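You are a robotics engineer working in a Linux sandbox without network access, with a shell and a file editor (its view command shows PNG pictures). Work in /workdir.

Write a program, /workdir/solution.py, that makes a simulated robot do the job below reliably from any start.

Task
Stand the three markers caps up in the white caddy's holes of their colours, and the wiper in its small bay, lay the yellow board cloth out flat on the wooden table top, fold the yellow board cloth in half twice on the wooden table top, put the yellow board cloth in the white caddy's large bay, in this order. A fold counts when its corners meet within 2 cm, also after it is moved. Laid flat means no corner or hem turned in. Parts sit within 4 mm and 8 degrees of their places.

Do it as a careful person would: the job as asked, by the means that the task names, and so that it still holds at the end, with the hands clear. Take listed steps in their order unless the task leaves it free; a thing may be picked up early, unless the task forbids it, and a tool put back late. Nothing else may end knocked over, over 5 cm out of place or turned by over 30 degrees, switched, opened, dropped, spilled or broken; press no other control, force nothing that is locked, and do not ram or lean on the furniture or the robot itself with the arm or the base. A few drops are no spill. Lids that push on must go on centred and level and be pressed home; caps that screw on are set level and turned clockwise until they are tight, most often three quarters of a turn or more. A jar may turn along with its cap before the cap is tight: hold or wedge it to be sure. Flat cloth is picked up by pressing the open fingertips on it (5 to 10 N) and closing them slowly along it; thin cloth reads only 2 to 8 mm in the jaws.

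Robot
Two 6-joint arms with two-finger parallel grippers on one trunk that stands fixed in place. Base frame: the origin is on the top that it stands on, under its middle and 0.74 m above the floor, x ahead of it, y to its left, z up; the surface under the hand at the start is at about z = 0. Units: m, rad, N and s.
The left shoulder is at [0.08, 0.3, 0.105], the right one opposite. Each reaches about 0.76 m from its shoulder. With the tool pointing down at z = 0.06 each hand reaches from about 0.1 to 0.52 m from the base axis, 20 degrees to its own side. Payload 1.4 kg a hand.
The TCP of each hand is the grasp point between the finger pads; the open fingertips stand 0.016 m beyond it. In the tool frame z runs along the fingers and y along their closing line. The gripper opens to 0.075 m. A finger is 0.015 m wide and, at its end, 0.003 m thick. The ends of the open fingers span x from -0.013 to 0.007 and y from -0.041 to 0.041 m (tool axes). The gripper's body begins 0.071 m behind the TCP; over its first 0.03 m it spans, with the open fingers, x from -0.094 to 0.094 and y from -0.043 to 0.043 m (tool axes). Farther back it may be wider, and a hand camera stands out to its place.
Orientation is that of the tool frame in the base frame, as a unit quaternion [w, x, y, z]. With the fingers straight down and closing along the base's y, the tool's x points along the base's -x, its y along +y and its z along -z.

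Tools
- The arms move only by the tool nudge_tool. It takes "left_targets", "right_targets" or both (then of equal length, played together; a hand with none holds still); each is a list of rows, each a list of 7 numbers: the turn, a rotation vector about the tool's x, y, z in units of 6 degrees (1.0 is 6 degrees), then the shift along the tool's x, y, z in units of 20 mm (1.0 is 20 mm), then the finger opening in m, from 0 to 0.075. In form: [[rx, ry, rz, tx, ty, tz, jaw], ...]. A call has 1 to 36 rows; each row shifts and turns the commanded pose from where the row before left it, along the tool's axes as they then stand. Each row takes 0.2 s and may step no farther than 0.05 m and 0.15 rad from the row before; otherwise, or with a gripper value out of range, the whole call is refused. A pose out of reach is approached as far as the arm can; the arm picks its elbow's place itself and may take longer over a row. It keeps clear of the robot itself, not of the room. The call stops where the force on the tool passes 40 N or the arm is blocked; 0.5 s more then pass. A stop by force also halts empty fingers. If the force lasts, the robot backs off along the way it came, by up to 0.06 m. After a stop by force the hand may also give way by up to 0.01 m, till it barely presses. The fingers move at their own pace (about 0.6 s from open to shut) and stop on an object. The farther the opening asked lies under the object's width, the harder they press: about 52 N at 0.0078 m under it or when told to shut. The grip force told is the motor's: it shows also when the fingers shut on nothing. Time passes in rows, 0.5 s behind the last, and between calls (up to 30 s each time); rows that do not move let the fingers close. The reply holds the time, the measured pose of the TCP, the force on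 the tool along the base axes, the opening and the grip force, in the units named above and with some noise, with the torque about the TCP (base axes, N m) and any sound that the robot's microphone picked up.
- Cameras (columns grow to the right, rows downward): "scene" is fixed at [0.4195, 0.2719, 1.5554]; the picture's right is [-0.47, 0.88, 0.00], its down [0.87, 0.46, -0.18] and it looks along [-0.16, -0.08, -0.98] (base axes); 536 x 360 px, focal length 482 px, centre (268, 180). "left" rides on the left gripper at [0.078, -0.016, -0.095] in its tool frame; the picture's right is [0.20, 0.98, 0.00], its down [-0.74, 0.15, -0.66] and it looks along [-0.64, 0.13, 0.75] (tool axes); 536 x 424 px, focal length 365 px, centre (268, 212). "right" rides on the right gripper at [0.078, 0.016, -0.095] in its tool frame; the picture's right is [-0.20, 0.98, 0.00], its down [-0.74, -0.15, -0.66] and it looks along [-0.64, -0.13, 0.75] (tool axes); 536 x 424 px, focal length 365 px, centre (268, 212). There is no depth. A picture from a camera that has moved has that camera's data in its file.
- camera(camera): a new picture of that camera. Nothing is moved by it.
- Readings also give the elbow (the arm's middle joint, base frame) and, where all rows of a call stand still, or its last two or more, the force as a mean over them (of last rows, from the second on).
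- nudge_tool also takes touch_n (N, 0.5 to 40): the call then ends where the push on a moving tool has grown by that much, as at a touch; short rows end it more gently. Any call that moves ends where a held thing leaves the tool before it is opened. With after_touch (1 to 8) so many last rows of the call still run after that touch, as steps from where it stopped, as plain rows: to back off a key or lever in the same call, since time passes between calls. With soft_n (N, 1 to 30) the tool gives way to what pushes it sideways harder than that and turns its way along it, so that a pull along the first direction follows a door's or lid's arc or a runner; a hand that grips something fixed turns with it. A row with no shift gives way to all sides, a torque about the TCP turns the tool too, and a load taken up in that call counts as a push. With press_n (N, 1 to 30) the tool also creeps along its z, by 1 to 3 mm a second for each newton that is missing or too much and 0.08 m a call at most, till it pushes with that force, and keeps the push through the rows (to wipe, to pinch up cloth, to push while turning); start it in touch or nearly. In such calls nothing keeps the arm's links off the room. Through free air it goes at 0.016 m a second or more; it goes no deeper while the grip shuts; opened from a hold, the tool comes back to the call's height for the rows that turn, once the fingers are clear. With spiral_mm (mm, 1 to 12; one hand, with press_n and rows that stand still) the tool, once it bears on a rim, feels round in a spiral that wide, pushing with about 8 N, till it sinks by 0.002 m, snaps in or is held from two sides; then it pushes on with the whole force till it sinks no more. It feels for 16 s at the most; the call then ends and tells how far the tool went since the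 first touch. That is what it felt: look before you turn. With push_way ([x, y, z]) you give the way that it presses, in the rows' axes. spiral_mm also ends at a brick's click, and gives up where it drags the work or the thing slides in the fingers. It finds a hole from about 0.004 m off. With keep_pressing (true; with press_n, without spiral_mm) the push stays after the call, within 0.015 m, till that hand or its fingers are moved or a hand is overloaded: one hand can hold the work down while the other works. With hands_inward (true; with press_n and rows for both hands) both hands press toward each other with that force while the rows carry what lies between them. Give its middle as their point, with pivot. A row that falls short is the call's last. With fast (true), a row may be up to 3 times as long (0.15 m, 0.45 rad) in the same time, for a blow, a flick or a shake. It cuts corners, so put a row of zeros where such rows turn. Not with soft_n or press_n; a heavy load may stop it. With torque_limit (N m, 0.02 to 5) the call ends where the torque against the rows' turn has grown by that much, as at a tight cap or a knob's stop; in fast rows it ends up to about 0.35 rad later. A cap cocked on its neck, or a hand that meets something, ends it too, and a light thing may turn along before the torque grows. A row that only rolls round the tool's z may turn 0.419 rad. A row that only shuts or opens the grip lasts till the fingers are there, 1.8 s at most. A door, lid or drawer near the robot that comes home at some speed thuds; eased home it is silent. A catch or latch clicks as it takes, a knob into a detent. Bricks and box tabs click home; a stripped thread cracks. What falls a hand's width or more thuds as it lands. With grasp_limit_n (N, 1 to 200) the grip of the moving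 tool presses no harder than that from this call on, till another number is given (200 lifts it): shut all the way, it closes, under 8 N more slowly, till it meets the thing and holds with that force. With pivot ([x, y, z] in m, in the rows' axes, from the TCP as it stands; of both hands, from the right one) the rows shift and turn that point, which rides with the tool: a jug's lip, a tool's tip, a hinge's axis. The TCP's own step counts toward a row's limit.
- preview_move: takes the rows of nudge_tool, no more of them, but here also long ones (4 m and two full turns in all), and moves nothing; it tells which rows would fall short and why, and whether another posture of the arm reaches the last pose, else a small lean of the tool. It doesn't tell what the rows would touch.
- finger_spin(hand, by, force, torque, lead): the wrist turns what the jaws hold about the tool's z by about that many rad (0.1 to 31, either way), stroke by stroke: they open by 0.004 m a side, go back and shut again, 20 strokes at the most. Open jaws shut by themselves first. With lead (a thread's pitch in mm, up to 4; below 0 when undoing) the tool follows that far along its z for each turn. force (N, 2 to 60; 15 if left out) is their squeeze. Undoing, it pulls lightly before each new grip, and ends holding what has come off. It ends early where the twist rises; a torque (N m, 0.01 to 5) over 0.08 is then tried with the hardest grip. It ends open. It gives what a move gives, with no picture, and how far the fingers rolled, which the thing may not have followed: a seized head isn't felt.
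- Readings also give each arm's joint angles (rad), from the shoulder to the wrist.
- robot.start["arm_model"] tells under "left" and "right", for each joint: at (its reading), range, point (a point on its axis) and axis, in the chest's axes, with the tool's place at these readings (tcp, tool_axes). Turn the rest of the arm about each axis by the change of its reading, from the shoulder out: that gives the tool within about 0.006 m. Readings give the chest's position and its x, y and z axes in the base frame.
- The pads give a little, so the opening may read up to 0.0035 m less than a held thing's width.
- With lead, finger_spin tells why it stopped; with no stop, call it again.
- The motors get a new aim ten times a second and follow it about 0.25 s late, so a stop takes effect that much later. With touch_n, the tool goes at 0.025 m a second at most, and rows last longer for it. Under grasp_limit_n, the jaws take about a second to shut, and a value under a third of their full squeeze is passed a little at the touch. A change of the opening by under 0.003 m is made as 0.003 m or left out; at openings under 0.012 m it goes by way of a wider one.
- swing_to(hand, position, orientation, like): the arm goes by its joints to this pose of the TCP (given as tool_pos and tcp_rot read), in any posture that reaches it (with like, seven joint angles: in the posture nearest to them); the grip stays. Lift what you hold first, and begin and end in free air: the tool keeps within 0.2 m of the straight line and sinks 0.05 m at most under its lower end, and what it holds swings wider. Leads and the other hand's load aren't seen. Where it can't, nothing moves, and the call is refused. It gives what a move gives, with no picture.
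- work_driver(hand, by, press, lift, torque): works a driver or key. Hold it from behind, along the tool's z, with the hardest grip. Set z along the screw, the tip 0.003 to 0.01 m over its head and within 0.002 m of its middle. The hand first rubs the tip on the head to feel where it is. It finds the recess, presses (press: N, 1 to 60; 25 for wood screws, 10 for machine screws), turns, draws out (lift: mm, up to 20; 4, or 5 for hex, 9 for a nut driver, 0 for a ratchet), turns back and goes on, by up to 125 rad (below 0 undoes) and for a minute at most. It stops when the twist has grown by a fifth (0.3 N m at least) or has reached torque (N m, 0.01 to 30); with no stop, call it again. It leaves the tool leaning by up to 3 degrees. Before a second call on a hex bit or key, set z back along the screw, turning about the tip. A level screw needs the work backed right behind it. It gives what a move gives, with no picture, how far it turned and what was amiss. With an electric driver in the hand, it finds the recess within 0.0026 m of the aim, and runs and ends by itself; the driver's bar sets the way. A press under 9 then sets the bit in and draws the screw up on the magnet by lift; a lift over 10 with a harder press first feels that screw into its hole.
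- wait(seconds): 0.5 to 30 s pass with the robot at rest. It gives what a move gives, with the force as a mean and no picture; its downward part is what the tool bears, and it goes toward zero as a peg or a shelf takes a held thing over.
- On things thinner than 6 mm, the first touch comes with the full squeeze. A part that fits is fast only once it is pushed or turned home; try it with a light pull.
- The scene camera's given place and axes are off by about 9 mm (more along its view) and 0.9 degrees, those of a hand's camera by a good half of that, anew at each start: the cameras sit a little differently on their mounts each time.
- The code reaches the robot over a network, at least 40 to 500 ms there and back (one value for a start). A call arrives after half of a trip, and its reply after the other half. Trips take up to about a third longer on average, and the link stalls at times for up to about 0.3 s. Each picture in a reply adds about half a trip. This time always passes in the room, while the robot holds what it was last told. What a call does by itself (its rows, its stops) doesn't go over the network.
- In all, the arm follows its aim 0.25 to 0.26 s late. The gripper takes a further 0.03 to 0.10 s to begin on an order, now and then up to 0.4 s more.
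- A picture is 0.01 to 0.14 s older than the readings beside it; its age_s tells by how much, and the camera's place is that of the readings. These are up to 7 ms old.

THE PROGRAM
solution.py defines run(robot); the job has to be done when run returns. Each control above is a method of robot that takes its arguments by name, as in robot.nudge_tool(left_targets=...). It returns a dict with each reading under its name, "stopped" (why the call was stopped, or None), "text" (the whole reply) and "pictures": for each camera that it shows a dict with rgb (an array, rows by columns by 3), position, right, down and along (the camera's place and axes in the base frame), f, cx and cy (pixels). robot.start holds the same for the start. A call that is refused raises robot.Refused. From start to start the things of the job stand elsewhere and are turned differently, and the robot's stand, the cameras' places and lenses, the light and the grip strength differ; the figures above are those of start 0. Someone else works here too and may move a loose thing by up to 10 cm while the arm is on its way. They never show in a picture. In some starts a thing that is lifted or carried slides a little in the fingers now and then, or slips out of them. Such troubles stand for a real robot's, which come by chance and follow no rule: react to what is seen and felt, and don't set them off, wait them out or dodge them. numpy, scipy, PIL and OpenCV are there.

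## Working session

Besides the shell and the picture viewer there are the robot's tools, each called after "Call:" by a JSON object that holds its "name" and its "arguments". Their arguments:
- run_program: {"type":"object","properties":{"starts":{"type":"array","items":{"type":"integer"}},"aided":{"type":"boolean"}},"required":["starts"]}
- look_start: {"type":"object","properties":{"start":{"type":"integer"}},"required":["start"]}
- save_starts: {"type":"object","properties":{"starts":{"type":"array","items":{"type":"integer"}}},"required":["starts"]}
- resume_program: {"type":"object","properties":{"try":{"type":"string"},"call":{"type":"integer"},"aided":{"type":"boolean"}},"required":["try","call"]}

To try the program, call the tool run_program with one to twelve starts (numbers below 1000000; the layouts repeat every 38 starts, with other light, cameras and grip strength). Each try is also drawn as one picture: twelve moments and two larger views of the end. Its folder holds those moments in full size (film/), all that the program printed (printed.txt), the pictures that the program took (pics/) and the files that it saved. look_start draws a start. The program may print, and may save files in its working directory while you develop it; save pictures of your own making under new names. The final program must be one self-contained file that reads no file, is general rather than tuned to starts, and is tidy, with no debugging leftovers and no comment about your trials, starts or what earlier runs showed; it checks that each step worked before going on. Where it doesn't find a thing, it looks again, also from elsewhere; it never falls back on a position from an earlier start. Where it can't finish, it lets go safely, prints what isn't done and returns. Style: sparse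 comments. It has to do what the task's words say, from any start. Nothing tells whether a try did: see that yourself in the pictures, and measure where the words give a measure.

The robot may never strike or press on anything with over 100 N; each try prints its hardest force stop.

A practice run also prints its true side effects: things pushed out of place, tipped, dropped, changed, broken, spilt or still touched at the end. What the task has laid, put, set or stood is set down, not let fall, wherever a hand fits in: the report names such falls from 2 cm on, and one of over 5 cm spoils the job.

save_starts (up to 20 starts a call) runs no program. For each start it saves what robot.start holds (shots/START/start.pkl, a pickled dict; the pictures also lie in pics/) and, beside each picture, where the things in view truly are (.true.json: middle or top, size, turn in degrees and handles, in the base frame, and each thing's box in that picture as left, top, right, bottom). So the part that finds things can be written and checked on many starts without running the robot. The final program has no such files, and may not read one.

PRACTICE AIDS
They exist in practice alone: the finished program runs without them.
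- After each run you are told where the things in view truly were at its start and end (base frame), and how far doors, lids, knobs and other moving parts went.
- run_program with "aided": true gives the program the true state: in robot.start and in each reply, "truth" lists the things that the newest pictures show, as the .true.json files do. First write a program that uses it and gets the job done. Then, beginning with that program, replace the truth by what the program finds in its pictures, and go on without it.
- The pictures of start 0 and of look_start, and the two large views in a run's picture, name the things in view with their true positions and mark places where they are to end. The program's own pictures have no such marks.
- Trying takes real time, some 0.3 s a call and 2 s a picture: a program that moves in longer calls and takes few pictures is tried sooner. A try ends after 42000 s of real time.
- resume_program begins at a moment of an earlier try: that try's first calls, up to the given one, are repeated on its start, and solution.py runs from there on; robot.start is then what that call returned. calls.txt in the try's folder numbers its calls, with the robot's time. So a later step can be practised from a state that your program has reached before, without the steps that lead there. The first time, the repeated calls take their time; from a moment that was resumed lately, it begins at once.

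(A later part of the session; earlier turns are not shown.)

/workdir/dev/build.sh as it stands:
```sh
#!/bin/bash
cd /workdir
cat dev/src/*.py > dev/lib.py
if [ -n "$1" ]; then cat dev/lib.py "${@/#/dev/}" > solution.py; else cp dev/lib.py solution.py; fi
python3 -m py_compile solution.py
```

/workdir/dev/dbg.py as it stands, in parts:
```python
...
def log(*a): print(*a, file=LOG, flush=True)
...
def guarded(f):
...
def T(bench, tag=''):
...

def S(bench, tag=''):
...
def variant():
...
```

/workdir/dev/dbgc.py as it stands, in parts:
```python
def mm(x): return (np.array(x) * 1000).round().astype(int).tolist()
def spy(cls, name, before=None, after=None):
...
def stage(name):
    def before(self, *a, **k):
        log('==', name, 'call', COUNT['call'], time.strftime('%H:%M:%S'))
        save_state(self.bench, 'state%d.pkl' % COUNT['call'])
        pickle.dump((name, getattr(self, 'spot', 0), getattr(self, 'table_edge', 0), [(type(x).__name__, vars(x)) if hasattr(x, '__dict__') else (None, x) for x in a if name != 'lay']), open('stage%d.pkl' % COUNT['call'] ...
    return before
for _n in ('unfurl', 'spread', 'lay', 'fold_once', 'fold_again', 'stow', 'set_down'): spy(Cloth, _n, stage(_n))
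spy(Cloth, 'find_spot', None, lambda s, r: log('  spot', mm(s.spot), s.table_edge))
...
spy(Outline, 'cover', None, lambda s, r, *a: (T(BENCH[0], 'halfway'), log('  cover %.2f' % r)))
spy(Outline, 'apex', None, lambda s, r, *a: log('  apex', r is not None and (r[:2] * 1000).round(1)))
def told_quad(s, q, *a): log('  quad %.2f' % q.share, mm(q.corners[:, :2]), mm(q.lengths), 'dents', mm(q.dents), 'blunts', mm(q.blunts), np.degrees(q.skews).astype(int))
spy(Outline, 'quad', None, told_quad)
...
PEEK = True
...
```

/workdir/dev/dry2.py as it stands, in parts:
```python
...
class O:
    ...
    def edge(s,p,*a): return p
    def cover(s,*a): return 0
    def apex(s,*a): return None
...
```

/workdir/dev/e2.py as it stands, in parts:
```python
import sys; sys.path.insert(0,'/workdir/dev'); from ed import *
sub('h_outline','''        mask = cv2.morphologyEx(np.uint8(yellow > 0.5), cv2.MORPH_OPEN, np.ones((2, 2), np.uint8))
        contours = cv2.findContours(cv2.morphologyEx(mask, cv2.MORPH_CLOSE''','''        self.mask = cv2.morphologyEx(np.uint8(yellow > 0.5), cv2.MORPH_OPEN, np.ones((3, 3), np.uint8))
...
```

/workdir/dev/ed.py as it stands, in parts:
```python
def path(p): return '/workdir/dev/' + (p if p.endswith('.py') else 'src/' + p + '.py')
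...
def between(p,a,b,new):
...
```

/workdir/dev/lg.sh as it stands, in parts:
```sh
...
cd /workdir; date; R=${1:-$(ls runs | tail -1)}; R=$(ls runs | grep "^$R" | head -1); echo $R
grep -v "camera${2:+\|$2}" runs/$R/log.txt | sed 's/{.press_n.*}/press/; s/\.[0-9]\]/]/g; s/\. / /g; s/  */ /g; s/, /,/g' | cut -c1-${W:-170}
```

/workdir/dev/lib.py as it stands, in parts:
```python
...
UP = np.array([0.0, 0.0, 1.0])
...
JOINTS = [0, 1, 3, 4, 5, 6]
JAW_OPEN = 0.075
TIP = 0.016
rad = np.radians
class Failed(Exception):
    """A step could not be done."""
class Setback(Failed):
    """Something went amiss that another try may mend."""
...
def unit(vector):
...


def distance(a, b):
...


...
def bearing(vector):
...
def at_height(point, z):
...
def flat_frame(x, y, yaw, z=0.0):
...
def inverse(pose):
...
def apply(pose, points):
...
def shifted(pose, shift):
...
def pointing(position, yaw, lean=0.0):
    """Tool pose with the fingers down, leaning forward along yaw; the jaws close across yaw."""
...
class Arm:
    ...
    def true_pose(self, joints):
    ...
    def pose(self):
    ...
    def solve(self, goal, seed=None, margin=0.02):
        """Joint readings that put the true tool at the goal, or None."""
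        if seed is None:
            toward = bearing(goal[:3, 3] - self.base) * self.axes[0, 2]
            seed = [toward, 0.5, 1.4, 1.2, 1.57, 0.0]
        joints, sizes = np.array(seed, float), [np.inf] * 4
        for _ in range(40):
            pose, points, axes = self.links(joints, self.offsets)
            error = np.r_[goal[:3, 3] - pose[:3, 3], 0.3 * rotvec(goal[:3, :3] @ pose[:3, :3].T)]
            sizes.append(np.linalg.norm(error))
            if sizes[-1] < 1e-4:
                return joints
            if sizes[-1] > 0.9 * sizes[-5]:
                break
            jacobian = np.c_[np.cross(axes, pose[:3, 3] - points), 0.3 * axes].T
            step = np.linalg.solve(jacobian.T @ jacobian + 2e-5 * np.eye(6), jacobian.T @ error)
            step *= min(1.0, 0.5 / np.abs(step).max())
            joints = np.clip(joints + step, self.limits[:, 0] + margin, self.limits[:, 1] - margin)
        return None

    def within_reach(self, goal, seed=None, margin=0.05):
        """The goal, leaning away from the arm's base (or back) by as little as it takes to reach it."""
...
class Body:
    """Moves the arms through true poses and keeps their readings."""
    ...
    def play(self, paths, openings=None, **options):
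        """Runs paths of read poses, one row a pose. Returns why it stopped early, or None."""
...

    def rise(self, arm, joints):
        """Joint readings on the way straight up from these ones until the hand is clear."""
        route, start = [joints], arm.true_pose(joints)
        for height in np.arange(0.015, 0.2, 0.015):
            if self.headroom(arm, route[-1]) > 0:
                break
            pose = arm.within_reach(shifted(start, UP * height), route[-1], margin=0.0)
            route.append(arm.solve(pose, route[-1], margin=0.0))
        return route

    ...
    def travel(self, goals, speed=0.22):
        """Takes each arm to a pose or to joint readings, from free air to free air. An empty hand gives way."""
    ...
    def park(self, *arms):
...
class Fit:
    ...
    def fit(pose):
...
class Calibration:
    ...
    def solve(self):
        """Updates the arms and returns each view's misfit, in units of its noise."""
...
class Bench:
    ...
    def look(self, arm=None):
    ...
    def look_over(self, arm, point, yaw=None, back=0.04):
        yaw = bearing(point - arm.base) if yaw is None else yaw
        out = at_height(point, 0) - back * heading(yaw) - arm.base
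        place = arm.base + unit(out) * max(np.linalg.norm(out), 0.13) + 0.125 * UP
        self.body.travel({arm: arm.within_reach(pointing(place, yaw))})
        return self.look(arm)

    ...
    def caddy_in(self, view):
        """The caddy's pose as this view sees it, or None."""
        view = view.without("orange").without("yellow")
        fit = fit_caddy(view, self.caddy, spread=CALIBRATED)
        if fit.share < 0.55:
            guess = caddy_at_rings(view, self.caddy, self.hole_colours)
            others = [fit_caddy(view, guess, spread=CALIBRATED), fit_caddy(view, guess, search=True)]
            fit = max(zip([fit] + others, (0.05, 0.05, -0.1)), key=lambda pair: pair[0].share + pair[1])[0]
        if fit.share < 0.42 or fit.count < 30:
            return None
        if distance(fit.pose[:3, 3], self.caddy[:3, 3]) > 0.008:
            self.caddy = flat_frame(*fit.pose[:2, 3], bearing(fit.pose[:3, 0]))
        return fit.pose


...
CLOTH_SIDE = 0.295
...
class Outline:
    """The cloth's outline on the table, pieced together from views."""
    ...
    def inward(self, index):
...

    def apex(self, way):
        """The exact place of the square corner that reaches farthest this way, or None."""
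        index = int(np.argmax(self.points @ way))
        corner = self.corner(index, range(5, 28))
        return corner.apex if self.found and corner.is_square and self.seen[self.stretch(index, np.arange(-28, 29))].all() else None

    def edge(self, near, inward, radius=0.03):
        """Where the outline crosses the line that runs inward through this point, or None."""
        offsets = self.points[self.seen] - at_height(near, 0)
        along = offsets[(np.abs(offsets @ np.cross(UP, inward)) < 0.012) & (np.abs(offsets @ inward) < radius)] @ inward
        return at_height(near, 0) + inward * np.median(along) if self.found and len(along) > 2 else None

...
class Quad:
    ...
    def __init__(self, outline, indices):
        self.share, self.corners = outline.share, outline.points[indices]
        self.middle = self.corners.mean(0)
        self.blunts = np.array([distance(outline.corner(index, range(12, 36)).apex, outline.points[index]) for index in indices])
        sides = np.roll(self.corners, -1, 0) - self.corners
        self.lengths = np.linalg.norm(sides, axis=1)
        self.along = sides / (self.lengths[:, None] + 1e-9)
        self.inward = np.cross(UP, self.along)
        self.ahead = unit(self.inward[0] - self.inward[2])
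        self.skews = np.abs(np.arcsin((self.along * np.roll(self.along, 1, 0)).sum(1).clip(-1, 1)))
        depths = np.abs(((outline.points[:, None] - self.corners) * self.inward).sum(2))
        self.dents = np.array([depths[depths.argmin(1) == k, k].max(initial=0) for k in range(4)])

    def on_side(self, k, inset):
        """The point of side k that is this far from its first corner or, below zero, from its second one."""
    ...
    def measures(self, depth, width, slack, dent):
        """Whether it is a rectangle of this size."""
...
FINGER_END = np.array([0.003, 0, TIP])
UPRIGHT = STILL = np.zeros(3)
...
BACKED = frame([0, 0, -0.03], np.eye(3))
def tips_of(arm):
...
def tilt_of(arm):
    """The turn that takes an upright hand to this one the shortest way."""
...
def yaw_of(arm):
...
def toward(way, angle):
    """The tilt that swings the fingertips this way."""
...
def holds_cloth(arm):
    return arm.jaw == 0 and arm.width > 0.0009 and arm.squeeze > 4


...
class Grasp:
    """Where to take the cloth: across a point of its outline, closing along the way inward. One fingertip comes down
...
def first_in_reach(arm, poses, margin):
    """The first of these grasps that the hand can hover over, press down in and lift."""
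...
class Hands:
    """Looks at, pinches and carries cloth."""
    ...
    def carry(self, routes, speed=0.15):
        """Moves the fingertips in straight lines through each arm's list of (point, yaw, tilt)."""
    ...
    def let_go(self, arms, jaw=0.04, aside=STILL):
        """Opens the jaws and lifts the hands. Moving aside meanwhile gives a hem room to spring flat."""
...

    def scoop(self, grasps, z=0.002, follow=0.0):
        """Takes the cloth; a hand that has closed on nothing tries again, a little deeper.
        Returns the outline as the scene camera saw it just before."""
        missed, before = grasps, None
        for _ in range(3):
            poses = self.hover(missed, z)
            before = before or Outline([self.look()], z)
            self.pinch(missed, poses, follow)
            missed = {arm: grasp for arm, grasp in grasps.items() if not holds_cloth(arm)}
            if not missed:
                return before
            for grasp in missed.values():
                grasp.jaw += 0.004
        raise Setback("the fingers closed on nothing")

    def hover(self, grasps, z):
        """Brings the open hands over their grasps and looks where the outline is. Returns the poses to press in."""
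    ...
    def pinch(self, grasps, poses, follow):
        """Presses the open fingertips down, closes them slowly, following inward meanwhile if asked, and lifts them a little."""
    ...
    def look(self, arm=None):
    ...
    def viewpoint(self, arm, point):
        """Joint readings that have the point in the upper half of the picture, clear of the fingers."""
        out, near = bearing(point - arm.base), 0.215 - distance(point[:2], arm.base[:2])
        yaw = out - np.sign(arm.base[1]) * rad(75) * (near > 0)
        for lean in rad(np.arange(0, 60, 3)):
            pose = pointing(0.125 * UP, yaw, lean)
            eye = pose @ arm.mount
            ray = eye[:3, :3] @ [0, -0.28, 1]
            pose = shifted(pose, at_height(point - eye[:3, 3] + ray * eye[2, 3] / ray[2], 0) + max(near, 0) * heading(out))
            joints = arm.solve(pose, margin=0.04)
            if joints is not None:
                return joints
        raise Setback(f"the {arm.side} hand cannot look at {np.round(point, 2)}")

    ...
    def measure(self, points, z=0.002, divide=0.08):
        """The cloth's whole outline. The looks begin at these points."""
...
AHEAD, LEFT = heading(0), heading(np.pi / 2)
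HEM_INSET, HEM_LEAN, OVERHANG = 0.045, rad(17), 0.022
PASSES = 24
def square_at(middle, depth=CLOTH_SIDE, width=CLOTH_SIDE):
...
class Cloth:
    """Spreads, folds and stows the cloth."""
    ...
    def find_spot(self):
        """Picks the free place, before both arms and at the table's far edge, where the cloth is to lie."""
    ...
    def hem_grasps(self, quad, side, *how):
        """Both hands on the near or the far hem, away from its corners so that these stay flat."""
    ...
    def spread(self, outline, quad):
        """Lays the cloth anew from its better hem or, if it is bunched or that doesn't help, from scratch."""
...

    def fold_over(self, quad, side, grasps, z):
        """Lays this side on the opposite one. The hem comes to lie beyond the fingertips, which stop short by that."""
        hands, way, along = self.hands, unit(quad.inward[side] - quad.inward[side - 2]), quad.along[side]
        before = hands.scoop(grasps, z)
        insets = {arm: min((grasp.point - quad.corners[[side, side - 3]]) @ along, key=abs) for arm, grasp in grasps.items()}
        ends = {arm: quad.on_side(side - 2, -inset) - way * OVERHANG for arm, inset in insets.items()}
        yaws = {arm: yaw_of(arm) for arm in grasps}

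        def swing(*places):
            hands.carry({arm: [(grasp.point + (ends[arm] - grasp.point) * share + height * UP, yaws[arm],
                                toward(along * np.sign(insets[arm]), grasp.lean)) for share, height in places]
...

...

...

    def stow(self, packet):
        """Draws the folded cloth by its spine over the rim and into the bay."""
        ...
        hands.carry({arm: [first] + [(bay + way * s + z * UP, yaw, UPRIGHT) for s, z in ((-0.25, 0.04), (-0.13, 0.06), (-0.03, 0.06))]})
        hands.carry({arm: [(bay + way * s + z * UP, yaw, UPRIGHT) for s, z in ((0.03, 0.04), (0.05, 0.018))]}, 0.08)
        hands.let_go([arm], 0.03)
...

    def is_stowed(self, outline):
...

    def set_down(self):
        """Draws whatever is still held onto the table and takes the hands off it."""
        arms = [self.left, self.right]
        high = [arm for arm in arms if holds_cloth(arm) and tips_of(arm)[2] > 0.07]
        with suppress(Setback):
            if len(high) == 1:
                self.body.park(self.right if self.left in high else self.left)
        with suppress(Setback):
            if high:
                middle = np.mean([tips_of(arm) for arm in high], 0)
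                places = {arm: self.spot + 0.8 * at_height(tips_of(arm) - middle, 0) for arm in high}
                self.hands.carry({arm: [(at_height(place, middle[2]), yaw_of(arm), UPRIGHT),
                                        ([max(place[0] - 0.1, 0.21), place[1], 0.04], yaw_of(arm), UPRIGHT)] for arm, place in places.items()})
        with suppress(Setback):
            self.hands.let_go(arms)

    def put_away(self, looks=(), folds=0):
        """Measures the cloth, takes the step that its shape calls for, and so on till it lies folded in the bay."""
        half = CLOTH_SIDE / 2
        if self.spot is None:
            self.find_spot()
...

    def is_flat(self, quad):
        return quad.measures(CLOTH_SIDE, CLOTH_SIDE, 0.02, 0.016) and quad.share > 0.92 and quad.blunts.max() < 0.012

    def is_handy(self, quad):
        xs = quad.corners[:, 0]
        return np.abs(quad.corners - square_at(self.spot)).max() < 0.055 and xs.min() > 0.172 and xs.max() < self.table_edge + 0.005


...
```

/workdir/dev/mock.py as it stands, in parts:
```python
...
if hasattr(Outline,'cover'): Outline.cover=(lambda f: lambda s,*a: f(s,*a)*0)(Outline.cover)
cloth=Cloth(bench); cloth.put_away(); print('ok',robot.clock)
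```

```bash
cd /workdir; python3 - <<'E'
import sys; sys.path.insert(0,'dev'); from ed import *
sub('a_base',"""        joints, sizes = np.array(seed, float), [np.inf] * 4
""","""        lowest, highest = self.limits[:, 0] + margin + 3 * max(margin, 0) * ELBOW, self.limits[:, 1] - margin
        joints, sizes = seed + ELBOW * max(0.3 - seed[2], 0), [np.inf] * 4
""")
sub('a_base',"np.clip(joints + step, self.limits[:, 0] + margin, self.limits[:, 1] - margin)","np.clip(joints + step, lowest, highest)")
sub('a_base',"JAW_OPEN = 0.075\n","ELBOW = np.eye(6)[2]\nJAW_OPEN = 0.075\n")
sub('b_motion',"    def rise(self, arm, joints):",'''    def over_posts(self, pose):
        """The pose, raised if the fingers would come near a standing marker."""
        return shifted(pose, 0.055 * UP * any(distance(pose[:2, 3], post[:2]) < 0.085 for post in self.posts))

    def rise(self, arm, joints):''')
sub('f_bench',"arm.within_reach(pointing(place, yaw))","arm.within_reach(self.body.over_posts(pointing(place, yaw)))")
sub('f_bench',"""            self.caddy = flat_frame(*fit.pose[:2, 3], bearing(fit.pose[:3, 0]))
""","""            old, self.caddy = self.caddy, flat_frame(*fit.pose[:2, 3], bearing(fit.pose[:3, 0]))
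            self.body.posts = [apply(self.caddy @ inverse(old), post) for post in self.body.posts]
""")
sub('i_hands',"joints = arm.solve(pose, margin=0.04)\n            if joints is not None:\n                return joints","joints = arm.solve(self.body.over_posts(pose), margin=0.04)\n            if joints is not None:\n                return joints")
sub('i_hands',"arm.width > 0.0009 and","arm.width > 0.00015 and")
sub('i_hands',"    def scoop(self, grasps",'''    def pat(self, places, z):
        """Presses down cloth that stands up. The fingertips reach each arm's point in an arc, going the given way."""
        for arm in places:
            arm.jaw = 0.004
        for arc in ([(0.03, 0.04)], [(0.024, 0.026), (0.012, 0.012), (0, 0), (0, -0.005)], [(0, 0.03)]):
            self.carry({arm: [(at_height(point - way * back, z + height), yaw_of(arm), tilt_of(arm)) for back, height in arc]
                        for arm, (point, way) in places.items()}, 0.1)

    def sight(self, arm, corner, way, out, z):
        """Where a corner that points this way and outward truly is, as far as the hand's camera shows it."""
        outline = Outline([self.look(arm)], z)
        hem, tip = outline.edge(corner - 0.03 * out, -way, 0.045), outline.tip(way + out)
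        if hem is not None:
            corner = corner + way * ((hem - corner) @ way)
        if tip is not None and distance(tip.tip, corner) < 0.025:
            corner = corner + out * ((tip.tip - corner) @ out + 0.002)
        return corner

    def scoop(self, grasps''')
between('i_hands','        """Takes the cloth; a hand that has closed','            self.pinch(missed','''        """Takes the cloth; a hand that has closed on nothing tries again, a little deeper."""
        missed = grasps
        for _ in range(3):
            poses = self.hover(missed, z)
''')
sub('i_hands',"                return before\n","                return\n")
between('h_outline','    def apex(self, way):','    def edge(self','')
sub('h_outline',"""        self.share, self.corners = outline.share, outline.points[indices]
        self.middle = self.corners.mean(0)
""","""        ends, self.share = [outline.corner(index, range(4, 25)) for index in indices], outline.share
        self.corners = np.array([end.apex if end.is_square and distance(end.apex, end.tip) < 0.015 else end.tip for end in ends])
""")
sub('j_cloth',"rad(17), 0.022","rad(17), 0.017")
between('j_cloth','    def fold_over(self','    def stow(self','''    def flatten(self, corners, way, z):
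        """Presses flat the marks that the fingers have left in a hem, then its corners. Each arm has a corner and the way out to it."""
        self.hands.pat({arm: (corner - HEM_INSET * out - 0.011 * way, way) for arm, (corner, out) in corners.items()}, z)
        self.hands.pat({arm: (corner - 0.011 * (out + way), unit(out + way)) for arm, (corner, out) in corners.items()}, z)

    def smooth(self, quad):
        grasps = self.hem_grasps(quad, 0)
        self.body.travel({arm: first_in_reach(arm, grasp.poses(arm), 0.04) @ BACKED for arm, grasp in grasps.items()})
        self.flatten({self.left: (quad.corners[0], -quad.along[0]), self.right: (quad.corners[1], quad.along[0])}, -quad.inward[0], 0.002)

    def fold_over(self, quad, side, grasps, z, peak):
        """Lays this side on the opposite one. The hem comes to lie beyond the fingertips, which stop short by that."""
        hands, way, along = self.hands, unit(quad.inward[side] - quad.inward[side - 2]), quad.along[side]
        hands.scoop(grasps, z)
        insets = {arm: min((grasp.point - quad.corners[[side, side - 3]]) @ along, key=abs) for arm, grasp in grasps.items()}
        outs = {arm: -along * np.sign(inset) for arm, inset in insets.items()}
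        corners = {arm: quad.corners[side - 1 - (inset < 0)] for arm, inset in insets.items()}
        yaws = {arm: yaw_of(arm) for arm in grasps}

        def swing(*places):
            ends = {arm: corners[arm] + along * insets[arm] - way * OVERHANG for arm in grasps}
            hands.carry({arm: [(grasp.point + (ends[arm] - grasp.point) * share + min(height, peak) * UP, yaws[arm], toward(-outs[arm], grasp.lean))
                               for share, height in places] for arm, grasp in grasps.items()}, 0.13)

        swing((0.12, 0.04), (0.25, 0.072), (0.5, 0.1), (0.72, 0.078))
        if len(grasps) == 1 and Outline([hands.look()], z).cover(quad, side, 0.055) > 0.15:
            swing((0.5, 0.1), (0.27, 0.07), (0.1, 0.03), (0.06, 0.011))
            hands.let_go(list(grasps), aside=-0.012 * way)
            raise Setback("a layer was left behind")
        for places in ([(0.95, 0.033), (1.0, 0.011)], [(1.0, 0.011)]):
            corners = {arm: hands.sight(arm, corners[arm], way, outs[arm], z) for arm in grasps}
            swing(*places)
        hands.let_go(list(grasps), aside=0.012 * way)
        self.flatten({arm: (corners[arm], outs[arm]) for arm in grasps}, way, 2 * z)

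    def fold_once(self, quad):
        """Lays the near half on the far half."""
        self.shares = []
        self.fold_over(quad, 0, self.hem_grasps(quad, 0, 0.016, 0.009), 0.002, 0.1)

    def fold_again(self, strip):
        """Lays the left half on the right half."""
        self.body.park(self.right)
        self.fold_over(strip, 3, {self.left: Grasp(strip.on_side(3, 0.068), strip.inward[3], 0.023, tilt=rad(4.7))}, 0.004, 0.045)

''')
sub('j_cloth',"((0.03, 0.04), (0.05, 0.018))","((0.035, 0.04), (0.059, 0.018))")
between('j_cloth','    def set_down(self):','    def put_away','''    def set_down(self):
        """Draws whatever is still held onto the table and takes the hands off it."""
        arms = [self.left, self.right]
        high = [arm for arm in arms if arm.jaw == 0 and tips_of(arm)[2] > 0.07]
        with suppress(Setback):
            if len(high) == 1:
                self.body.park(self.right if self.left in high else self.left)
        if high:
            middle = np.mean([tips_of(arm) for arm in high], 0)
            places = {arm: self.spot + 0.8 * at_height(tips_of(arm) - middle, 0) for arm in high}
            ends = {arm: np.array([max(place[0] - 0.1, 0.21), place[1], 0.04]) for arm, place in places.items()}
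            try:
                self.hands.carry({arm: [(point, yaw_of(arm), UPRIGHT) for point in (at_height(places[arm], middle[2]), ends[arm])] for arm in high})
            except Setback:
                with suppress(Setback):
                    self.body.travel({arm: arm.within_reach(pointing(end + TIP * UP, bearing(end - arm.base))) for arm, end in ends.items()}, 0.15)
        with suppress(Setback):
            self.hands.let_go(arms)

''')
between('j_cloth','    def put_away(self','    def is_flat','''    def put_away(self):
        """Measures the cloth, takes the step that its shape calls for, and so on till it lies folded in the bay."""
        half, looks, folds, is_smooth = CLOTH_SIDE / 2, [], 0, False
        self.find_spot()
        for _ in range(PASSES):
            try:
                outline = self.hands.measure(looks, (0.002, 0.004, 0.008)[folds], -0.1 if folds else 0.08)
                quad = outline.quad(AHEAD)
                looks = square_at(self.spot - 0.03 * AHEAD, 0.23, 0.26)
                if folds == 2 and self.is_stowed(outline):
                    return
                if folds == 2 and self.is_packet(quad) and self.setbacks < 4:
                    looks = [self.stow(quad)]
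                elif folds and quad.measures(half, CLOTH_SIDE, 0.025, 0.025) and self.setbacks < 4:
                    self.fold_again(quad)
                    folds, looks = 2, [quad.corners[2] - 0.07 * AHEAD + 0.04 * LEFT]
                elif is_smooth and self.is_flat(quad) and self.is_handy(quad):
                    self.fold_once(quad)
                    folds, looks = 1, list(quad.corners[2:] - 0.08 * AHEAD)
                elif not is_smooth and self.is_open(quad) and self.is_handy(quad):
                    is_smooth = True
                    self.smooth(quad)
                else:
                    folds, is_smooth = 0, False
                    self.spread(outline, quad)
                self.setbacks = 0
            except Setback:
                self.setbacks += 1
                self.set_down()
        raise Failed("the cloth could not be folded and put away")

    def is_packet(self, quad):
        return quad.measures(CLOTH_SIDE / 2, CLOTH_SIDE / 2, 0.03, 0.025)

    def is_open(self, quad):
        return quad.measures(CLOTH_SIDE, CLOTH_SIDE, 0.045, 0.03) and quad.share > 0.92

''')
sub('j_cloth',"quad.measures(CLOTH_SIDE, CLOTH_SIDE, 0.02, 0.016) and quad.share > 0.92 and quad.blunts.max() < 0.012","quad.measures(CLOTH_SIDE, CLOTH_SIDE, 0.03, 0.022) and quad.share > 0.92 and quad.blunts.max() < 0.02")
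sub('j_cloth',"< 0.055 and xs.min() > 0.172 and xs.max() < self.table_edge + 0.005","< 0.065 and xs.min() > 0.166 and xs.max() < self.table_edge + 0.012")
sub('dbgc.py',"spy(Outline, 'apex', None, lambda s, r, *a: log('  apex', r is not None and (r[:2] * 1000).round(1)))\n","spy(Hands, 'sight', None, lambda s, r, arm, c, *a: (log('  SIGHT', arm.side[0], COUNT['call'], 'tips', mm(tips_of(arm)), 'corner', mm(r), 'moved', mm(r - c)), T(s.bench, 'sight')))\n")
sub('dbgc.py',"'spread', 'lay', 'fold_once'","'spread', 'lay', 'smooth', 'fold_once'")
E
grep -n "self.ahead\|\.middle" dev/src/*.py; sed -n 1,200p dev/dry2.py | head -50; cat runs/060_start59/printed.txt | head; ls runs/060_start59 | head -20
```

```text
dev/src/h_outline.py:103:        self.ahead = unit(self.inward[0] - self.inward[2])
import sys,pickle; sys.path.insert(0,'dev'); import lib; from lib import *
np.set_printoptions(linewidth=200, suppress=True, precision=3)
OUT=Outline
class Fake:
    def __init__(s): s.start=pickle.load(open('/workdir/runs/011_start3/start.pkl','rb'))
b=Bench(Fake()); body=b.body; L,R=b.left,b.right
def gap(): return np.linalg.norm(L.skeleton(L.joints)[:,None]-R.skeleton(R.joints),axis=2).min()
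def selfgap(a):
    P=a.forward(a.joints); pts=apply(P,[[0.1,0,-0.11],[0.08,0,-0.07],[0,0,-0.07],[-0.05,0,-0.07]]); sk=a.skeleton(a.joints)[:14]; sk=np.r_[sk,[a.base+0.02*UP]]
    return np.linalg.norm(pts[:,None]-sk,axis=2).min()
def play(paths, openings=None, **o):
    g=9; sg=9
    for k in range(len(next(iter(paths.values())))):
        for a,path in paths.items():
            q=a.solve(path[k],a.joints,margin=-0.05)
            if q is None: print('   no IK',a.side,path[k][:3,3]); continue
            a.joints=q; sg=min(sg,selfgap(a))
        g=min(g,gap())
    for a in paths:
        a.read_pose=a.forward(a.joints); a.width=.002
        if openings is not None: a.jaw*=openings[-1]
    print('  rows',k+1,'gap %.3f self %.3f'%(g,sg),*[(a.side[0],(tips_of(a)*1000).astype(int).tolist(),np.degrees(a.joints).astype(int).tolist(),int(np.degrees(np.linalg.norm(tilt_of(a))))) for a in paths])
body.play=play
Hands.look=lambda s,a=None:None
class O:
    def __init__(s,*a): pass
    def edge(s,p,*a): return p
    def cover(s,*a): return 0
    def apex(s,*a): return None
lib.Outline=O
class Vw:
    def __init__(s): s.camera=Camera(R.pose@R.mount,dict(f=365,cx=268,cy=212))
Hands.look=lambda s,a=None:Vw()
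Bench.look=lambda s,a=None:None; Bench.caddy_in=lambda s,v:None
TIPZ=0.24; FLAP=0
def fake_tip(view,line):
    t=at_height(tips_of(L),TIPZ)+[0.01,0.01,0]; e=view.camera.position; print('   tip px',view.camera.project(t),'eye',e); 
    if t[2]<e[2]: t[2]=e[2]-.003
    return t,0.03*abs(np.sin(bearing(t-e)-FLAP))+.004
lib.hanging_tip=fake_tip; L.squeeze=R.squeeze=20
P=lambda *a:np.array(a,float)
def poly(c):
    o=OUT.__new__(OUT); c=np.array(c); o.points=np.concatenate([np.linspace(a,b,int(distance(a,b)/.002),endpoint=False) for a,b in zip(c,np.roll(c,-1,0))])
    o.share=cv2.contourArea(np.float32(c[:,:2]))/CLOTH_SIDE**2; o.found=True; o.seen=np.ones(len(o.points),bool); return o
if __name__=='__main__':
    c=Cloth(b); c.spot=P(.333,.122,0); c.table_edge=.5; b.caddy=flat_frame(.303,.665,0); H=c.hands
    body.park(L,R); H.look_at({L:P(.42,.2,0),R:P(.3,-.06,0)})
    body.posts=[at_height(p,.139) for p in apply(b.caddy,HOLES)]
    def ft(arm,way,near):
        H.look_at({arm:near}); return Corner(near,[(near,heading(rad(211))),(near,heading(rad(121)))])
calls.txt
film
film.png
log.txt
pics
printed.txt
solution.py
stage143.pkl
stage147.pkl
stage158.pkl
stage178.pkl
stage185.pkl
stage197.pkl
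stage233.pkl
stage251.pkl
stage261.pkl
stage27.pkl
stage275.pkl
stage292.pkl
stage311.pkl
```

```bash
cd /workdir; python3 - <<'E'
import sys; sys.path.insert(0,'dev'); from ed import *
sub('h_outline',"        self.ahead = unit(self.inward[0] - self.inward[2])\n","")
sub('j_cloth',"unit(quad.inward[side] - quad.inward[side - 2]), quad.along[side]\n","unit(quad.inward[side] - quad.inward[side - 2]), -quad.along[side - 2]\n")
sub('j_cloth',"""        insets = {arm: min((grasp.point - quad.corners[[side, side - 3]]) @ along, key=abs) for arm, grasp in grasps.items()}
""","""        insets = {arm: (grasp.point - quad.corners[side + (arm is self.right)]) @ quad.along[side] for arm, grasp in grasps.items()}
""")
sub('j_cloth',"quad.corners[side - 1 - (inset < 0)] for arm, inset in insets.items()}","quad.corners[side - 1 - (arm is self.right)] for arm in grasps}")
E
cat > dev/exp_s5.py <<'E'
import random, os
random.seed(os.urandom(8))
c = random.choice
BEGAN = time.time(); CAP = 68 * 60
try: VAR = variant()
except Exception: VAR = dict(h1=0.1, h2=0.045, stroke='after', stow=True, depth2=0.023)
PRESSED = {}
_grip = Body.grip
def grip(self, jaws, rows=1, **o):
    r = _grip(self, jaws, rows, **o)
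    if 'press_n' in o and min(jaws.values()) > 0: PRESSED.update({a: (a.pose, a.width) for a in jaws})
    return r
Body.grip = grip
_pinch = Hands.pinch
def pinch(self, grasps, poses, follow):
    edges = {a: g.point for a, g in grasps.items()}
    _pinch(self, grasps, poses, follow)
    for a, g in grasps.items():
        P, w = PRESSED[a]; y = P[:3, 1] * np.sign(P[:3, 1] @ g.inward); tips = apply(P, FINGER_END)
        log('SCOOP', dict(kind=KIND[0], arm=a.side[0], n=COUNT['call'], depth=mm(g.jaw - g.gap), gap=mm(g.gap), tilt=round(float(np.degrees(g.tilt)), 1), follow=follow,
            io=round(float(g.inward @ unit(g.point - a.base)), 2), lean=int(np.degrees(np.arcsin(abs(P[2, 0])))), true_tilt=round(float(np.degrees(np.arcsin(y[2]))), 1),
            true_gap=round(float((edges[a] - tips) @ g.inward + w / 2) * 1000, 1), z=round(float(tips[2]) * 1000, 1), w=round(a.width * 1000, 1), held=bool(holds_cloth(a))))
Hands.pinch = pinch
KIND = ['job']; LAST = [None]
for _n in ('unfurl', 'spread', 'smooth', 'fold_once', 'fold_again', 'stow', 'set_down'):
    spy(Cloth, _n, lambda s, *a, _n=_n: (KIND.__setitem__(0, _n), LAST.__setitem__(0, None)), lambda s, r, *a, _n=_n: LAST.__setitem__(0, _n))
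def corners(bench):
    t = [t for t in bench.body.truth or [] if 'cloth' in t['name']]
    return np.array(t[0]['own_corners']) if t else None
_carry = Hands.carry
def carry(s, routes, *a):
    if KIND[0] in ('fold_once', 'fold_again') and all(map(holds_cloth, routes)):
        n = len(next(iter(routes.values())))
        for part in ((slice(0, 2), slice(2, None)) if n == 4 and KIND[0] == 'fold_again' else (slice(None),)):
            _carry(s, {arm: r[part] for arm, r in routes.items()}, *a)
            log('  SWING', KIND[0], [(a.side[0], s.bench.look(a).n, mm(tips_of(a)), mm(list(routes[a][part][-1][0]))) for a in routes]); T(s.bench, 'swing')
    else: _carry(s, routes, *a)
Hands.carry = carry
_fold_over = Cloth.fold_over
def fold_over(s, quad, side, grasps, z, peak):
    peak = VAR['h1' if side == 0 else 'h2']; log('  PEAK', peak); _fold_over(s, quad, side, grasps, z, peak)
Cloth.fold_over = fold_over
def peek(hands, arms, tag):
    log('  PEEK', KIND[0], tag, [(a.side[0], hands.bench.look(a).n, mm(tips_of(a))) for a in arms]); T(hands.bench, tag)
spy(Hands, 'pat', None, lambda s, r, places, z: peek(s, places, 'patted'))
def stroke(cloth, corners, way, z):
    hands, body = cloth.hands, cloth.body
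    for arm in corners: arm.jaw = 0.004
    for arc in ([(0.03, 0.04)], [(0.024, 0.026), (0.012, 0.012), (0, 0), (0, -0.001)]):
        hands.carry({arm: [(at_height(corner - 0.05 * out - (0.011 + back) * way, z + h), yaw_of(arm), tilt_of(arm)) for back, h in arc] for arm, (corner, out) in corners.items()}, 0.1)
    body.play({arm: [shifted(arm.read_pose, out * k) for k in (0, 0, 0, 0.01, 0.02, 0.03, 0.04, 0.05)] for arm, (_, out) in corners.items()}, press_n=2, push_way=unit(sum(-a.pose[2, :3] for a in corners)).tolist())
    body.play({arm: [shifted(arm.read_pose, k * UP) for k in (0.015, 0.03, 0.05)] for arm in corners}); peek(hands, corners, 'stroked')
_flatten = Cloth.flatten
def flatten(s, corners, way, z):
    peek(s.hands, corners, 'before')
    if KIND[0] == 'smooth' and VAR['stroke'] == 'first': stroke(s, corners, way, z)
    _flatten(s, corners, way, z)
    if KIND[0] == 'smooth' and VAR['stroke'] == 'after': stroke(s, corners, way, z)
    if KIND[0] == 'fold_again':
        corner, out = corners[s.left]; s.hands.pat({s.left: (corner - 0.125 * out - 0.014 * way, unit(way - out))}, z)
Cloth.flatten = flatten
def closeups(cloth, points, tag):
    hands, body = cloth.hands, cloth.body
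    for p in points:
        for arm in ([cloth.left, cloth.right] if p[1] < 0.08 else [cloth.left]):
            try:
                pose = arm.true_pose(hands.viewpoint(arm, p)); eye = (pose @ arm.mount)[:3, 3]; arm.jaw = JAW_OPEN
                body.travel({arm: shifted(pose, (p - eye) * 0.05 / eye[2])}); log('  CLOSEUP', tag, arm.side[0], hands.look(arm).n); T(cloth.bench, 'closeup')
            except Setback as e: log('  closeup', e)
    body.park(cloth.right)
_measure = Hands.measure
def measure(self, *a):
    cloth = CLOTH[0]; last, LAST[0], KIND[0] = LAST[0], None, 'job'; age = time.time() - BEGAN
    try: extras(self, cloth, last)
    except Exception: log(traceback.format_exc())
    if age > CAP - 360 and last not in ('smooth', 'fold_once', 'fold_again', 'stow') or age > CAP + 240: raise Failed('time')
    return _measure(self, *a)
def extras(self, cloth, last):
    if last in ('fold_once', 'fold_again', 'stow'):
        S(self.bench, 'RESULT ' + last); C = corners(self.bench)
        if last == 'stow': VAR['stow'] = False
        if C is not None and last in ('fold_again', 'stow'): closeups(cloth, [at_height(C.mean(0), 0) + [-0.015, 0.015, 0]], last)
        if C is not None and last == 'fold_once' and np.ptp(C[:, 0]) < 0.08:
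            order = np.argsort(C[:, 1]); middle = C.mean(0) - 0.07 * AHEAD
            closeups(cloth, [at_height(C[p].mean(0) + 0.015 * np.sign(middle - C[p[0]]), 0) for p in (order[:2], order[2:])], last)
Hands.measure = measure
Cloth.is_stowed = lambda s, o: False
_is_packet = Cloth.is_packet
Cloth.is_packet = lambda s, q: VAR['stow'] and _is_packet(s, q)
spy(Cloth, 'fold_once', lambda s, *a: S(s.bench, 'FLAT'))
CLOTH = []
spy(Cloth, 'put_away', lambda s, *a: CLOTH.append(s))
run = guarded(run)
E
echo -n > dev/queue.txt; dev/build.sh dbg.py dbgc.py exp_s5.py && sed -i 's/^cloth=Cloth(bench); cloth.put_away()/M.PASSES=7\ncloth=Cloth(bench); cloth.put_away()/' dev/mock.py && timeout 300 python3 dev/mock.py 2>&1 | tail -12; grep -v camera /tmp/mock/log.txt | sed 's/{.press_n.*}/press/; s/\.[0-9]\]/]/g; s/\. / /g; s/  */ /g; s/, /,/g' | grep -v TRUTH | cut -c1-150 | sed -n 8,110p
```

```text
  File "/workdir/dev/mock.py", line 48, in <module>
    cloth=Cloth(bench); cloth.put_away(); print('ok',robot.clock)
                        ~~~~~~~~~~~~~~^^
  File "/workdir/solution.py", line 2068, in g
    try: r = f(self, *a, **k)
             ~^^^^^^^^^^^^^^^
  File "/workdir/solution.py", line 2068, in g
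    try: r = f(self, *a, **k)
             ~^^^^^^^^^^^^^^^
  File "/workdir/solution.py", line 1939, in put_away
    raise Failed("the cloth could not be folded and put away")
solution.Failed: the cloth could not be folded and put away
12 t15.4 l6 [262.7 277.1 125 ] w75.0 g0 f0 roll0.0 
14 t18.0 r8 [223.4 -52.9 125 ] w75.0 g0 f0 roll-0.0 
 share 0.99
 quad 0.99 [[188,256],[188,-36],[482,-36],[482,256]] [292,294,292,294] dents [0,1,1,0] blunts [2,1,1,1] [0 0 0 0]
== smooth call 15 13:21:33
16 t20.6 l8 [192.3 221.6 45] w75.0 g0 f0 roll2.8 r8 [192.3 -1.6 45] w75.0 g0 f0 roll-2.8 
 PEEK smooth before [('l',17,[193,220,29]),('r',18,[193,0,29])]
19 t22.5 l3 [228.2 212.8 58] w4.0 g0 f0 roll2.8 r3 [228.2 7.2 58] w4.0 g0 f0 roll-2.8 
20 t24.0 l4 [198.1 212.8 13] w4.0 g0 f0 roll2.8 r4 [198.2 7.1 13] w4.0 g0 f0 roll-2.8 
21 t25.3 l3 [198.2 212.8 48] w4.0 g0 f0 roll2.8 r3 [198.2 7.2 48] w4.0 g0 f0 roll-2.8 
 PEEK smooth patted [('l',22,[199,211,32]),('r',23,[199,9,32])]
24 t27.2 l3 [219.4 225.6 58] w4.0 g0 f0 roll2.8 r3 [219.4 -5.6 58] w4.0 g0 f0 roll-2.8 
25 t28.7 l4 [198.1 246.8 13] w4.0 g0 f0 roll2.8 r4 [198.2 -26.9 13] w4.0 g0 f0 roll-2.8 
26 t30.0 l3 [198.2 246.8 48] w4.0 g0 f0 roll2.8 r3 [198.2 -26.8 48] w4.0 g0 f0 roll-2.8 
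 PEEK smooth patted [('l',27,[199,245,32]),('r',28,[199,-25,32])]
29 t32.1 l4 [228.2 207.8 58] w4.0 g0 f0 roll2.8 r4 [228.2 12.2 58] w4.0 g0 f0 roll-2.8 
30 t33.6 l4 [198.2 207.9 17] w4.0 g0 f0 roll2.8 r4 [198.2 12.2 17] w4.0 g0 f0 roll-2.8 
31 t35.9 l8 [198.2 257.9 17] w4.0 g0 f0 roll2.8 r8 [198.2 -37.8 17] w4.0 g0 f0 roll-2.8 press 
32 t37.2 l3 [198.2 257.9 67] w4.0 g0 f0 roll2.8 r3 [198.2 -37.8 67] w4.0 g0 f0 roll-2.8 
 PEEK smooth stroked [('l',33,[199,256,51]),('r',34,[199,-36,51])]
35 t39.9 l7 [248.8 222.9 125 ] w75.0 g0 f0 roll0.0 r7 [176.8 -49.1 125 ] w75.0 g0 f0 roll-0.0 
38 t44.0 l14 [395.9 228.4 125 ] w75.0 g0 f0 roll-0.0 r14 [387.5 -49.3 125 ] w75.0 g0 f0 roll0.0 
41 t46.1 r4 [291.8 -50 125 ] w75.0 g0 f0 roll0.0 
43 t47.9 l4 [443.6 142.9 125 ] w75.0 g0 f0 roll-0.0 
45 t50.1 l6 [269.2 254.2 125 ] w75.0 g0 f0 roll0.0 
 share 0.99
 quad 0.99 [[188,256],[188,-36],[482,-36],[482,256]] [292,294,292,294] dents [0,1,1,0] blunts [2,1,1,1] [0 0 0 0]
== fold_once call 47 13:21:37
 PEAK 0.1
48 t54.2 l14 [189.3 221.6 45] w25.0 g0 f0 roll2.8 r14 [189.3 -1.6 45] w25.0 g0 f0 roll-2.8 
 sight [188,211,0] [0,0,0]
 sight [188,9,0] [0,0,0]
51 t56.3 l4 [190.6 212.9 13] w25.0 g0 f0 roll2.8 r4 [190.7 7.1 13] w25.0 g0 f0 roll-2.8 
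52 t57.4 l2 [190.6 212.9 13] w25.0 g0 f0 roll2.8 r2 [190.7 7.1 13] w25.0 g0 f0 roll-2.8 press 
53 t58.3 l1 [190.6 212.9 13] w2.0 g30 f0 roll2.8 r1 [190.7 7.1 13] w2.0 g30 f0 roll-2.8 press 
54 t59.6 l3 [197.6 212.9 47] w2.0 g30 f0 roll2.8 r3 [197.7 7.1 47] w2.0 g30 f0 roll-2.8 
 pressed [[188,211,0],[188,9,0]]
SCOOP {'kind': 'fold_once','arm': 'l','n': 56,'depth': 16,'gap': 9,'tilt': 2.8,'follow': 0.0,'io': 0.82,'lean': 16,'true_tilt': 2.8,'true_gap': 9.1,'z
SCOOP {'kind': 'fold_once','arm': 'r','n': 56,'depth': 16,'gap': 9,'tilt': 2.8,'follow': 0.0,'io': 0.38,'lean': 16,'true_tilt': 2.8,'true_gap': 9.0,'z
57 t62.9 l10 [387.4 212.9 94] w2.0 g30 f0 roll0.1 r10 [387.4 7.1 94] w2.0 g30 f0 roll-0.1 
 SWING fold_once [('l',58,[387,211,78],[387,211,78]),('r',59,[387,9,78],[387,9,78])]
 sight [482,226,0] [0,0,0]
 SIGHT l 60 tips [387,211,78] corner [482,256,0] moved [0,0,0]
 sight [482,-6,0] [0,0,0]
 SIGHT r 61 tips [387,9,78] corner [482,-36,0] moved [0,0,0]
62 t65.8 l5 [465 212.9 27] w2.0 g30 f0 roll0.1 r5 [465 7.1 27] w2.0 g30 f0 roll-0.1 
 SWING fold_once [('l',63,[465,211,11],[465,211,11]),('r',64,[465,9,11],[465,9,11])]
 sight [482,226,0] [0,0,0]
 SIGHT l 65 tips [465,211,11] corner [482,258,0] moved [0,2,0]
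 sight [482,-6,0] [0,0,0]
 SIGHT r 66 tips [465,9,11] corner [482,-37,0] moved [0,-1,0]
67 t67.9 l1 [465 214.5 27] w2.0 g30 f0 roll0.1 r1 [465 5.6 27] w2.0 g30 f0 roll-0.1 
 SWING fold_once [('l',68,[465,213,11],[465,213,11]),('r',69,[465,7,11],[465,7,11])]
70 t69.4 l1 [465 214.5 27] w13.0 g0 f0 roll0.1 r1 [465 5.6 27] w13.0 g0 f0 roll-0.1 
71 t70.3 l1 [477 214.5 27] w40.0 g0 f0 roll0.1 r1 [476.9 5.6 27] w40.0 g0 f0 roll-0.1 
72 t71.6 l3 [489 214.5 77] w40.0 g0 f0 roll0.1 r3 [487.6 4.7 76] w40.0 g0 f0 roll-4.2 
 PEEK fold_once before [('l',73,[489,213,61]),('r',74,[489,7,61])]
75 t73.7 l4 [441 214.4 60] w4.0 g0 f0 roll0.1 r4 [439.8 4.9 60 ] w4.0 g0 f0 roll-4.2 
76 t75.2 l4 [470.9 214.5 15] w4.0 g0 f0 roll0.1 r4 [469.7 4.8 15 ] w4.0 g0 f0 roll-4.2 
77 t76.5 l3 [471 214.4 50] w4.0 g0 f0 roll0.1 r3 [469.8 4.9 50 ] w4.0 g0 f0 roll-4.2 
 PEEK fold_once patted [('l',78,[471,213,34]),('r',79,[471,8,34])]
80 t78.4 l3 [449.7 227.2 60] w4.0 g0 f0 roll0.1 r3 [448.6 -7.9 60 ] w4.0 g0 f0 roll-4.2 
81 t79.9 l4 [470.9 248.5 15] w4.0 g0 f0 roll0.1 r4 [469.7 -29.2 15 ] w4.0 g0 f0 roll-4.2 
82 t81.2 l3 [471 248.4 50] w4.0 g0 f0 roll0.1 r3 [469.8 -29.1 50 ] w4.0 g0 f0 roll-4.2 
 PEEK fold_once patted [('l',83,[471,247,34]),('r',84,[471,-26,34])]
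 closeup a place is out of reach
86 t85.2 r12 [449 -32.5 75 ] w75.0 g0 f0 roll0.0 
 CLOSEUP fold_once r 87
88 t89.2 l15 [468.8 243.7 75 ] w75.0 g0 f0 roll-0.0 
 CLOSEUP fold_once l 89
90 t92.2 r10 [ 259.3 -282.6 140 ] w75.0 g0 f0 roll-0.0 
91 t94.7 l9 [363.9 -8.2 125 ] w75.0 g0 f0 roll-0.0 
93 t97.3 l8 [377.5 252.8 125 ] w75.0 g0 f0 roll0.0 
95 t99.1 l4 [324.6 149.9 125 ] w75.0 g0 f0 roll-0.0 
 share 0.48
 quad 0.48 [[336,256],[336,-36],[480,-36],[480,256]] [292,144,292,144] dents [0,1,1,0] blunts [2,1,1,1] [0 0 0 0]
== fold_again call 96 13:21:40
97 t100.3 r1 [ 259.3 -282.6 140 ] w75.0 g0 f0 roll-0.0 
 PEAK 0.045
98 t102.4 l7 [415 252.3 47] w31.0 g0 f0 roll-4.7 
 sight [412,256,0] [0,0,0]
100 t104.2 l4 [414.9 249.9 14] w31.0 g0 f0 roll-4.7 
101 t105.3 l2 [414.9 249.9 14] w31.0 g0 f0 roll-4.7 press 
102 t106.2 l1 [414.9 249.9 14] w2.0 g30 f0 roll-4.7 press 
103 t107.5 l3 [414.9 242.9 48] w2.0 g30 f0 roll-4.7 
 pressed [[412,256,0]]
SCOOP {'kind': 'fold_again','arm': 'l','n': 104,'depth': 23,'gap': 8,'tilt': 4.7,'follow': 0.0,'io': 0.12,'lean': 0,'true_tilt': 4.7,'true_gap': 8.1,'
105 t109.3 l4 [414.9 187.3 61 ] w2.0 g30 f0 roll-0.0 
 SWING fold_again [('l',106,[412,187,45],[412,187,45])]
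107 t111.5 l6 [414.9 58 61 ] w2.0 g30 f0 roll-0.0 
 SWING fold_again [('l',108,[412,58,45],[412,58,45])]
 cover 1.00
 sight [450,-36,0] [0,0,0]
 SIGHT l 110 tips [412,58,45] corner [482,-36,0] moved [2,0,0]
111 t114.1 l5 [416 -18.5 27] w2.0 g30 f0 roll-1.7 
 SWING fold_again [('l',112,[413,-19,11],[413,-19,11])]
 sight [452,-36,0] False
 SIGHT l 113 tips [413,-19,11] corner [482,-36,0] moved [0,0,0]
114 t115.6 l1 [416 -18.5 27] w2.0 g30 f0 roll-1.7 
 SWING fold_again [('l',115,[413,-19,11],[413,-19,11])]
116 t116.8 l1 [416 -18.5 27] w13.0 g0 f0 roll-1.7 
117 t117.7 l1 [415.4 -30 27] w40.0 g0 f0 roll-3.4 
118 t119.0 l3 [414.4 -41 77] w40.0 g0 f0 roll-6.8 
```

```bash
cd /workdir; grep -c Traceback /tmp/mock/log.txt; grep -E "^==|!!" /tmp/mock/log.txt | tr '\n' ';' | cut -c1-600; echo; python3 - <<'E'
import sys; sys.path.insert(0,'dev'); from ed import *
sub('i_hands',"corner - 0.03 * out, -way","corner - 0.024 * out, -way")
sub('j_cloth',"""        grasps = self.hem_grasps(quad, 0)
        self.body.travel""","""        grasps = self.hem_grasps(quad, 0)
        self.left.jaw = self.right.jaw = 0.004
        self.body.travel""")
E
dev/build.sh dbg.py dbgc.py exp_s5.py && timeout 300 python3 dev/mock.py 2>&1 | tail -1; grep -c Traceback /tmp/mock/log.txt
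python3 - <<'E'
L=[]
for i in range(12): L.append(f"h1={[0.1,0.06][i%2]}, h2={[0.03,0.045,0.065][i%3]}, stroke='{['first','after','none','after'][(i+i//4)%4]}', stow={i//6==0}")
open('/workdir/dev/queue.txt','w').write('\n'.join(L)); print('\n'.join(L))
E
```

```text
0
== put_away call 0 13:21:30;== smooth call 15 13:21:33;== fold_once call 47 13:21:37;== fold_again call 96 13:21:40;== stow call 142 13:21:43;== spread call 163 13:21:44;== unfurl call 163 13:21:44;  !! catch the hanging corner was not caught;== set_down call 205 13:21:47;== spread call 222 13:21:50;== unfurl call 222 13:21:50;  !! catch the hanging corner was not caught;== set_down call 264 13:21:54;== spread call 281 13:21:56;== unfurl call 281 13:21:56;  !! catch the hanging corner was not caught;== set_down call 323 13:21:59;  !! put_away the cloth could not be folded and put away;

solution.Failed: the cloth could not be folded and put away
0
h1=0.1, h2=0.03, stroke='first', stow=True
h1=0.06, h2=0.045, stroke='after', stow=True
h1=0.1, h2=0.065, stroke='none', stow=True
h1=0.06, h2=0.03, stroke='after', stow=True
h1=0.1, h2=0.045, stroke='after', stow=True
h1=0.06, h2=0.065, stroke='none', stow=True
h1=0.1, h2=0.03, stroke='after', stow=False
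h1=0.06, h2=0.045, stroke='first', stow=False
h1=0.1, h2=0.065, stroke='none', stow=False
h1=0.06, h2=0.03, stroke='after', stow=False
h1=0.1, h2=0.045, stroke='first', stow=False
h1=0.06, h2=0.065, stroke='after', stow=False
```

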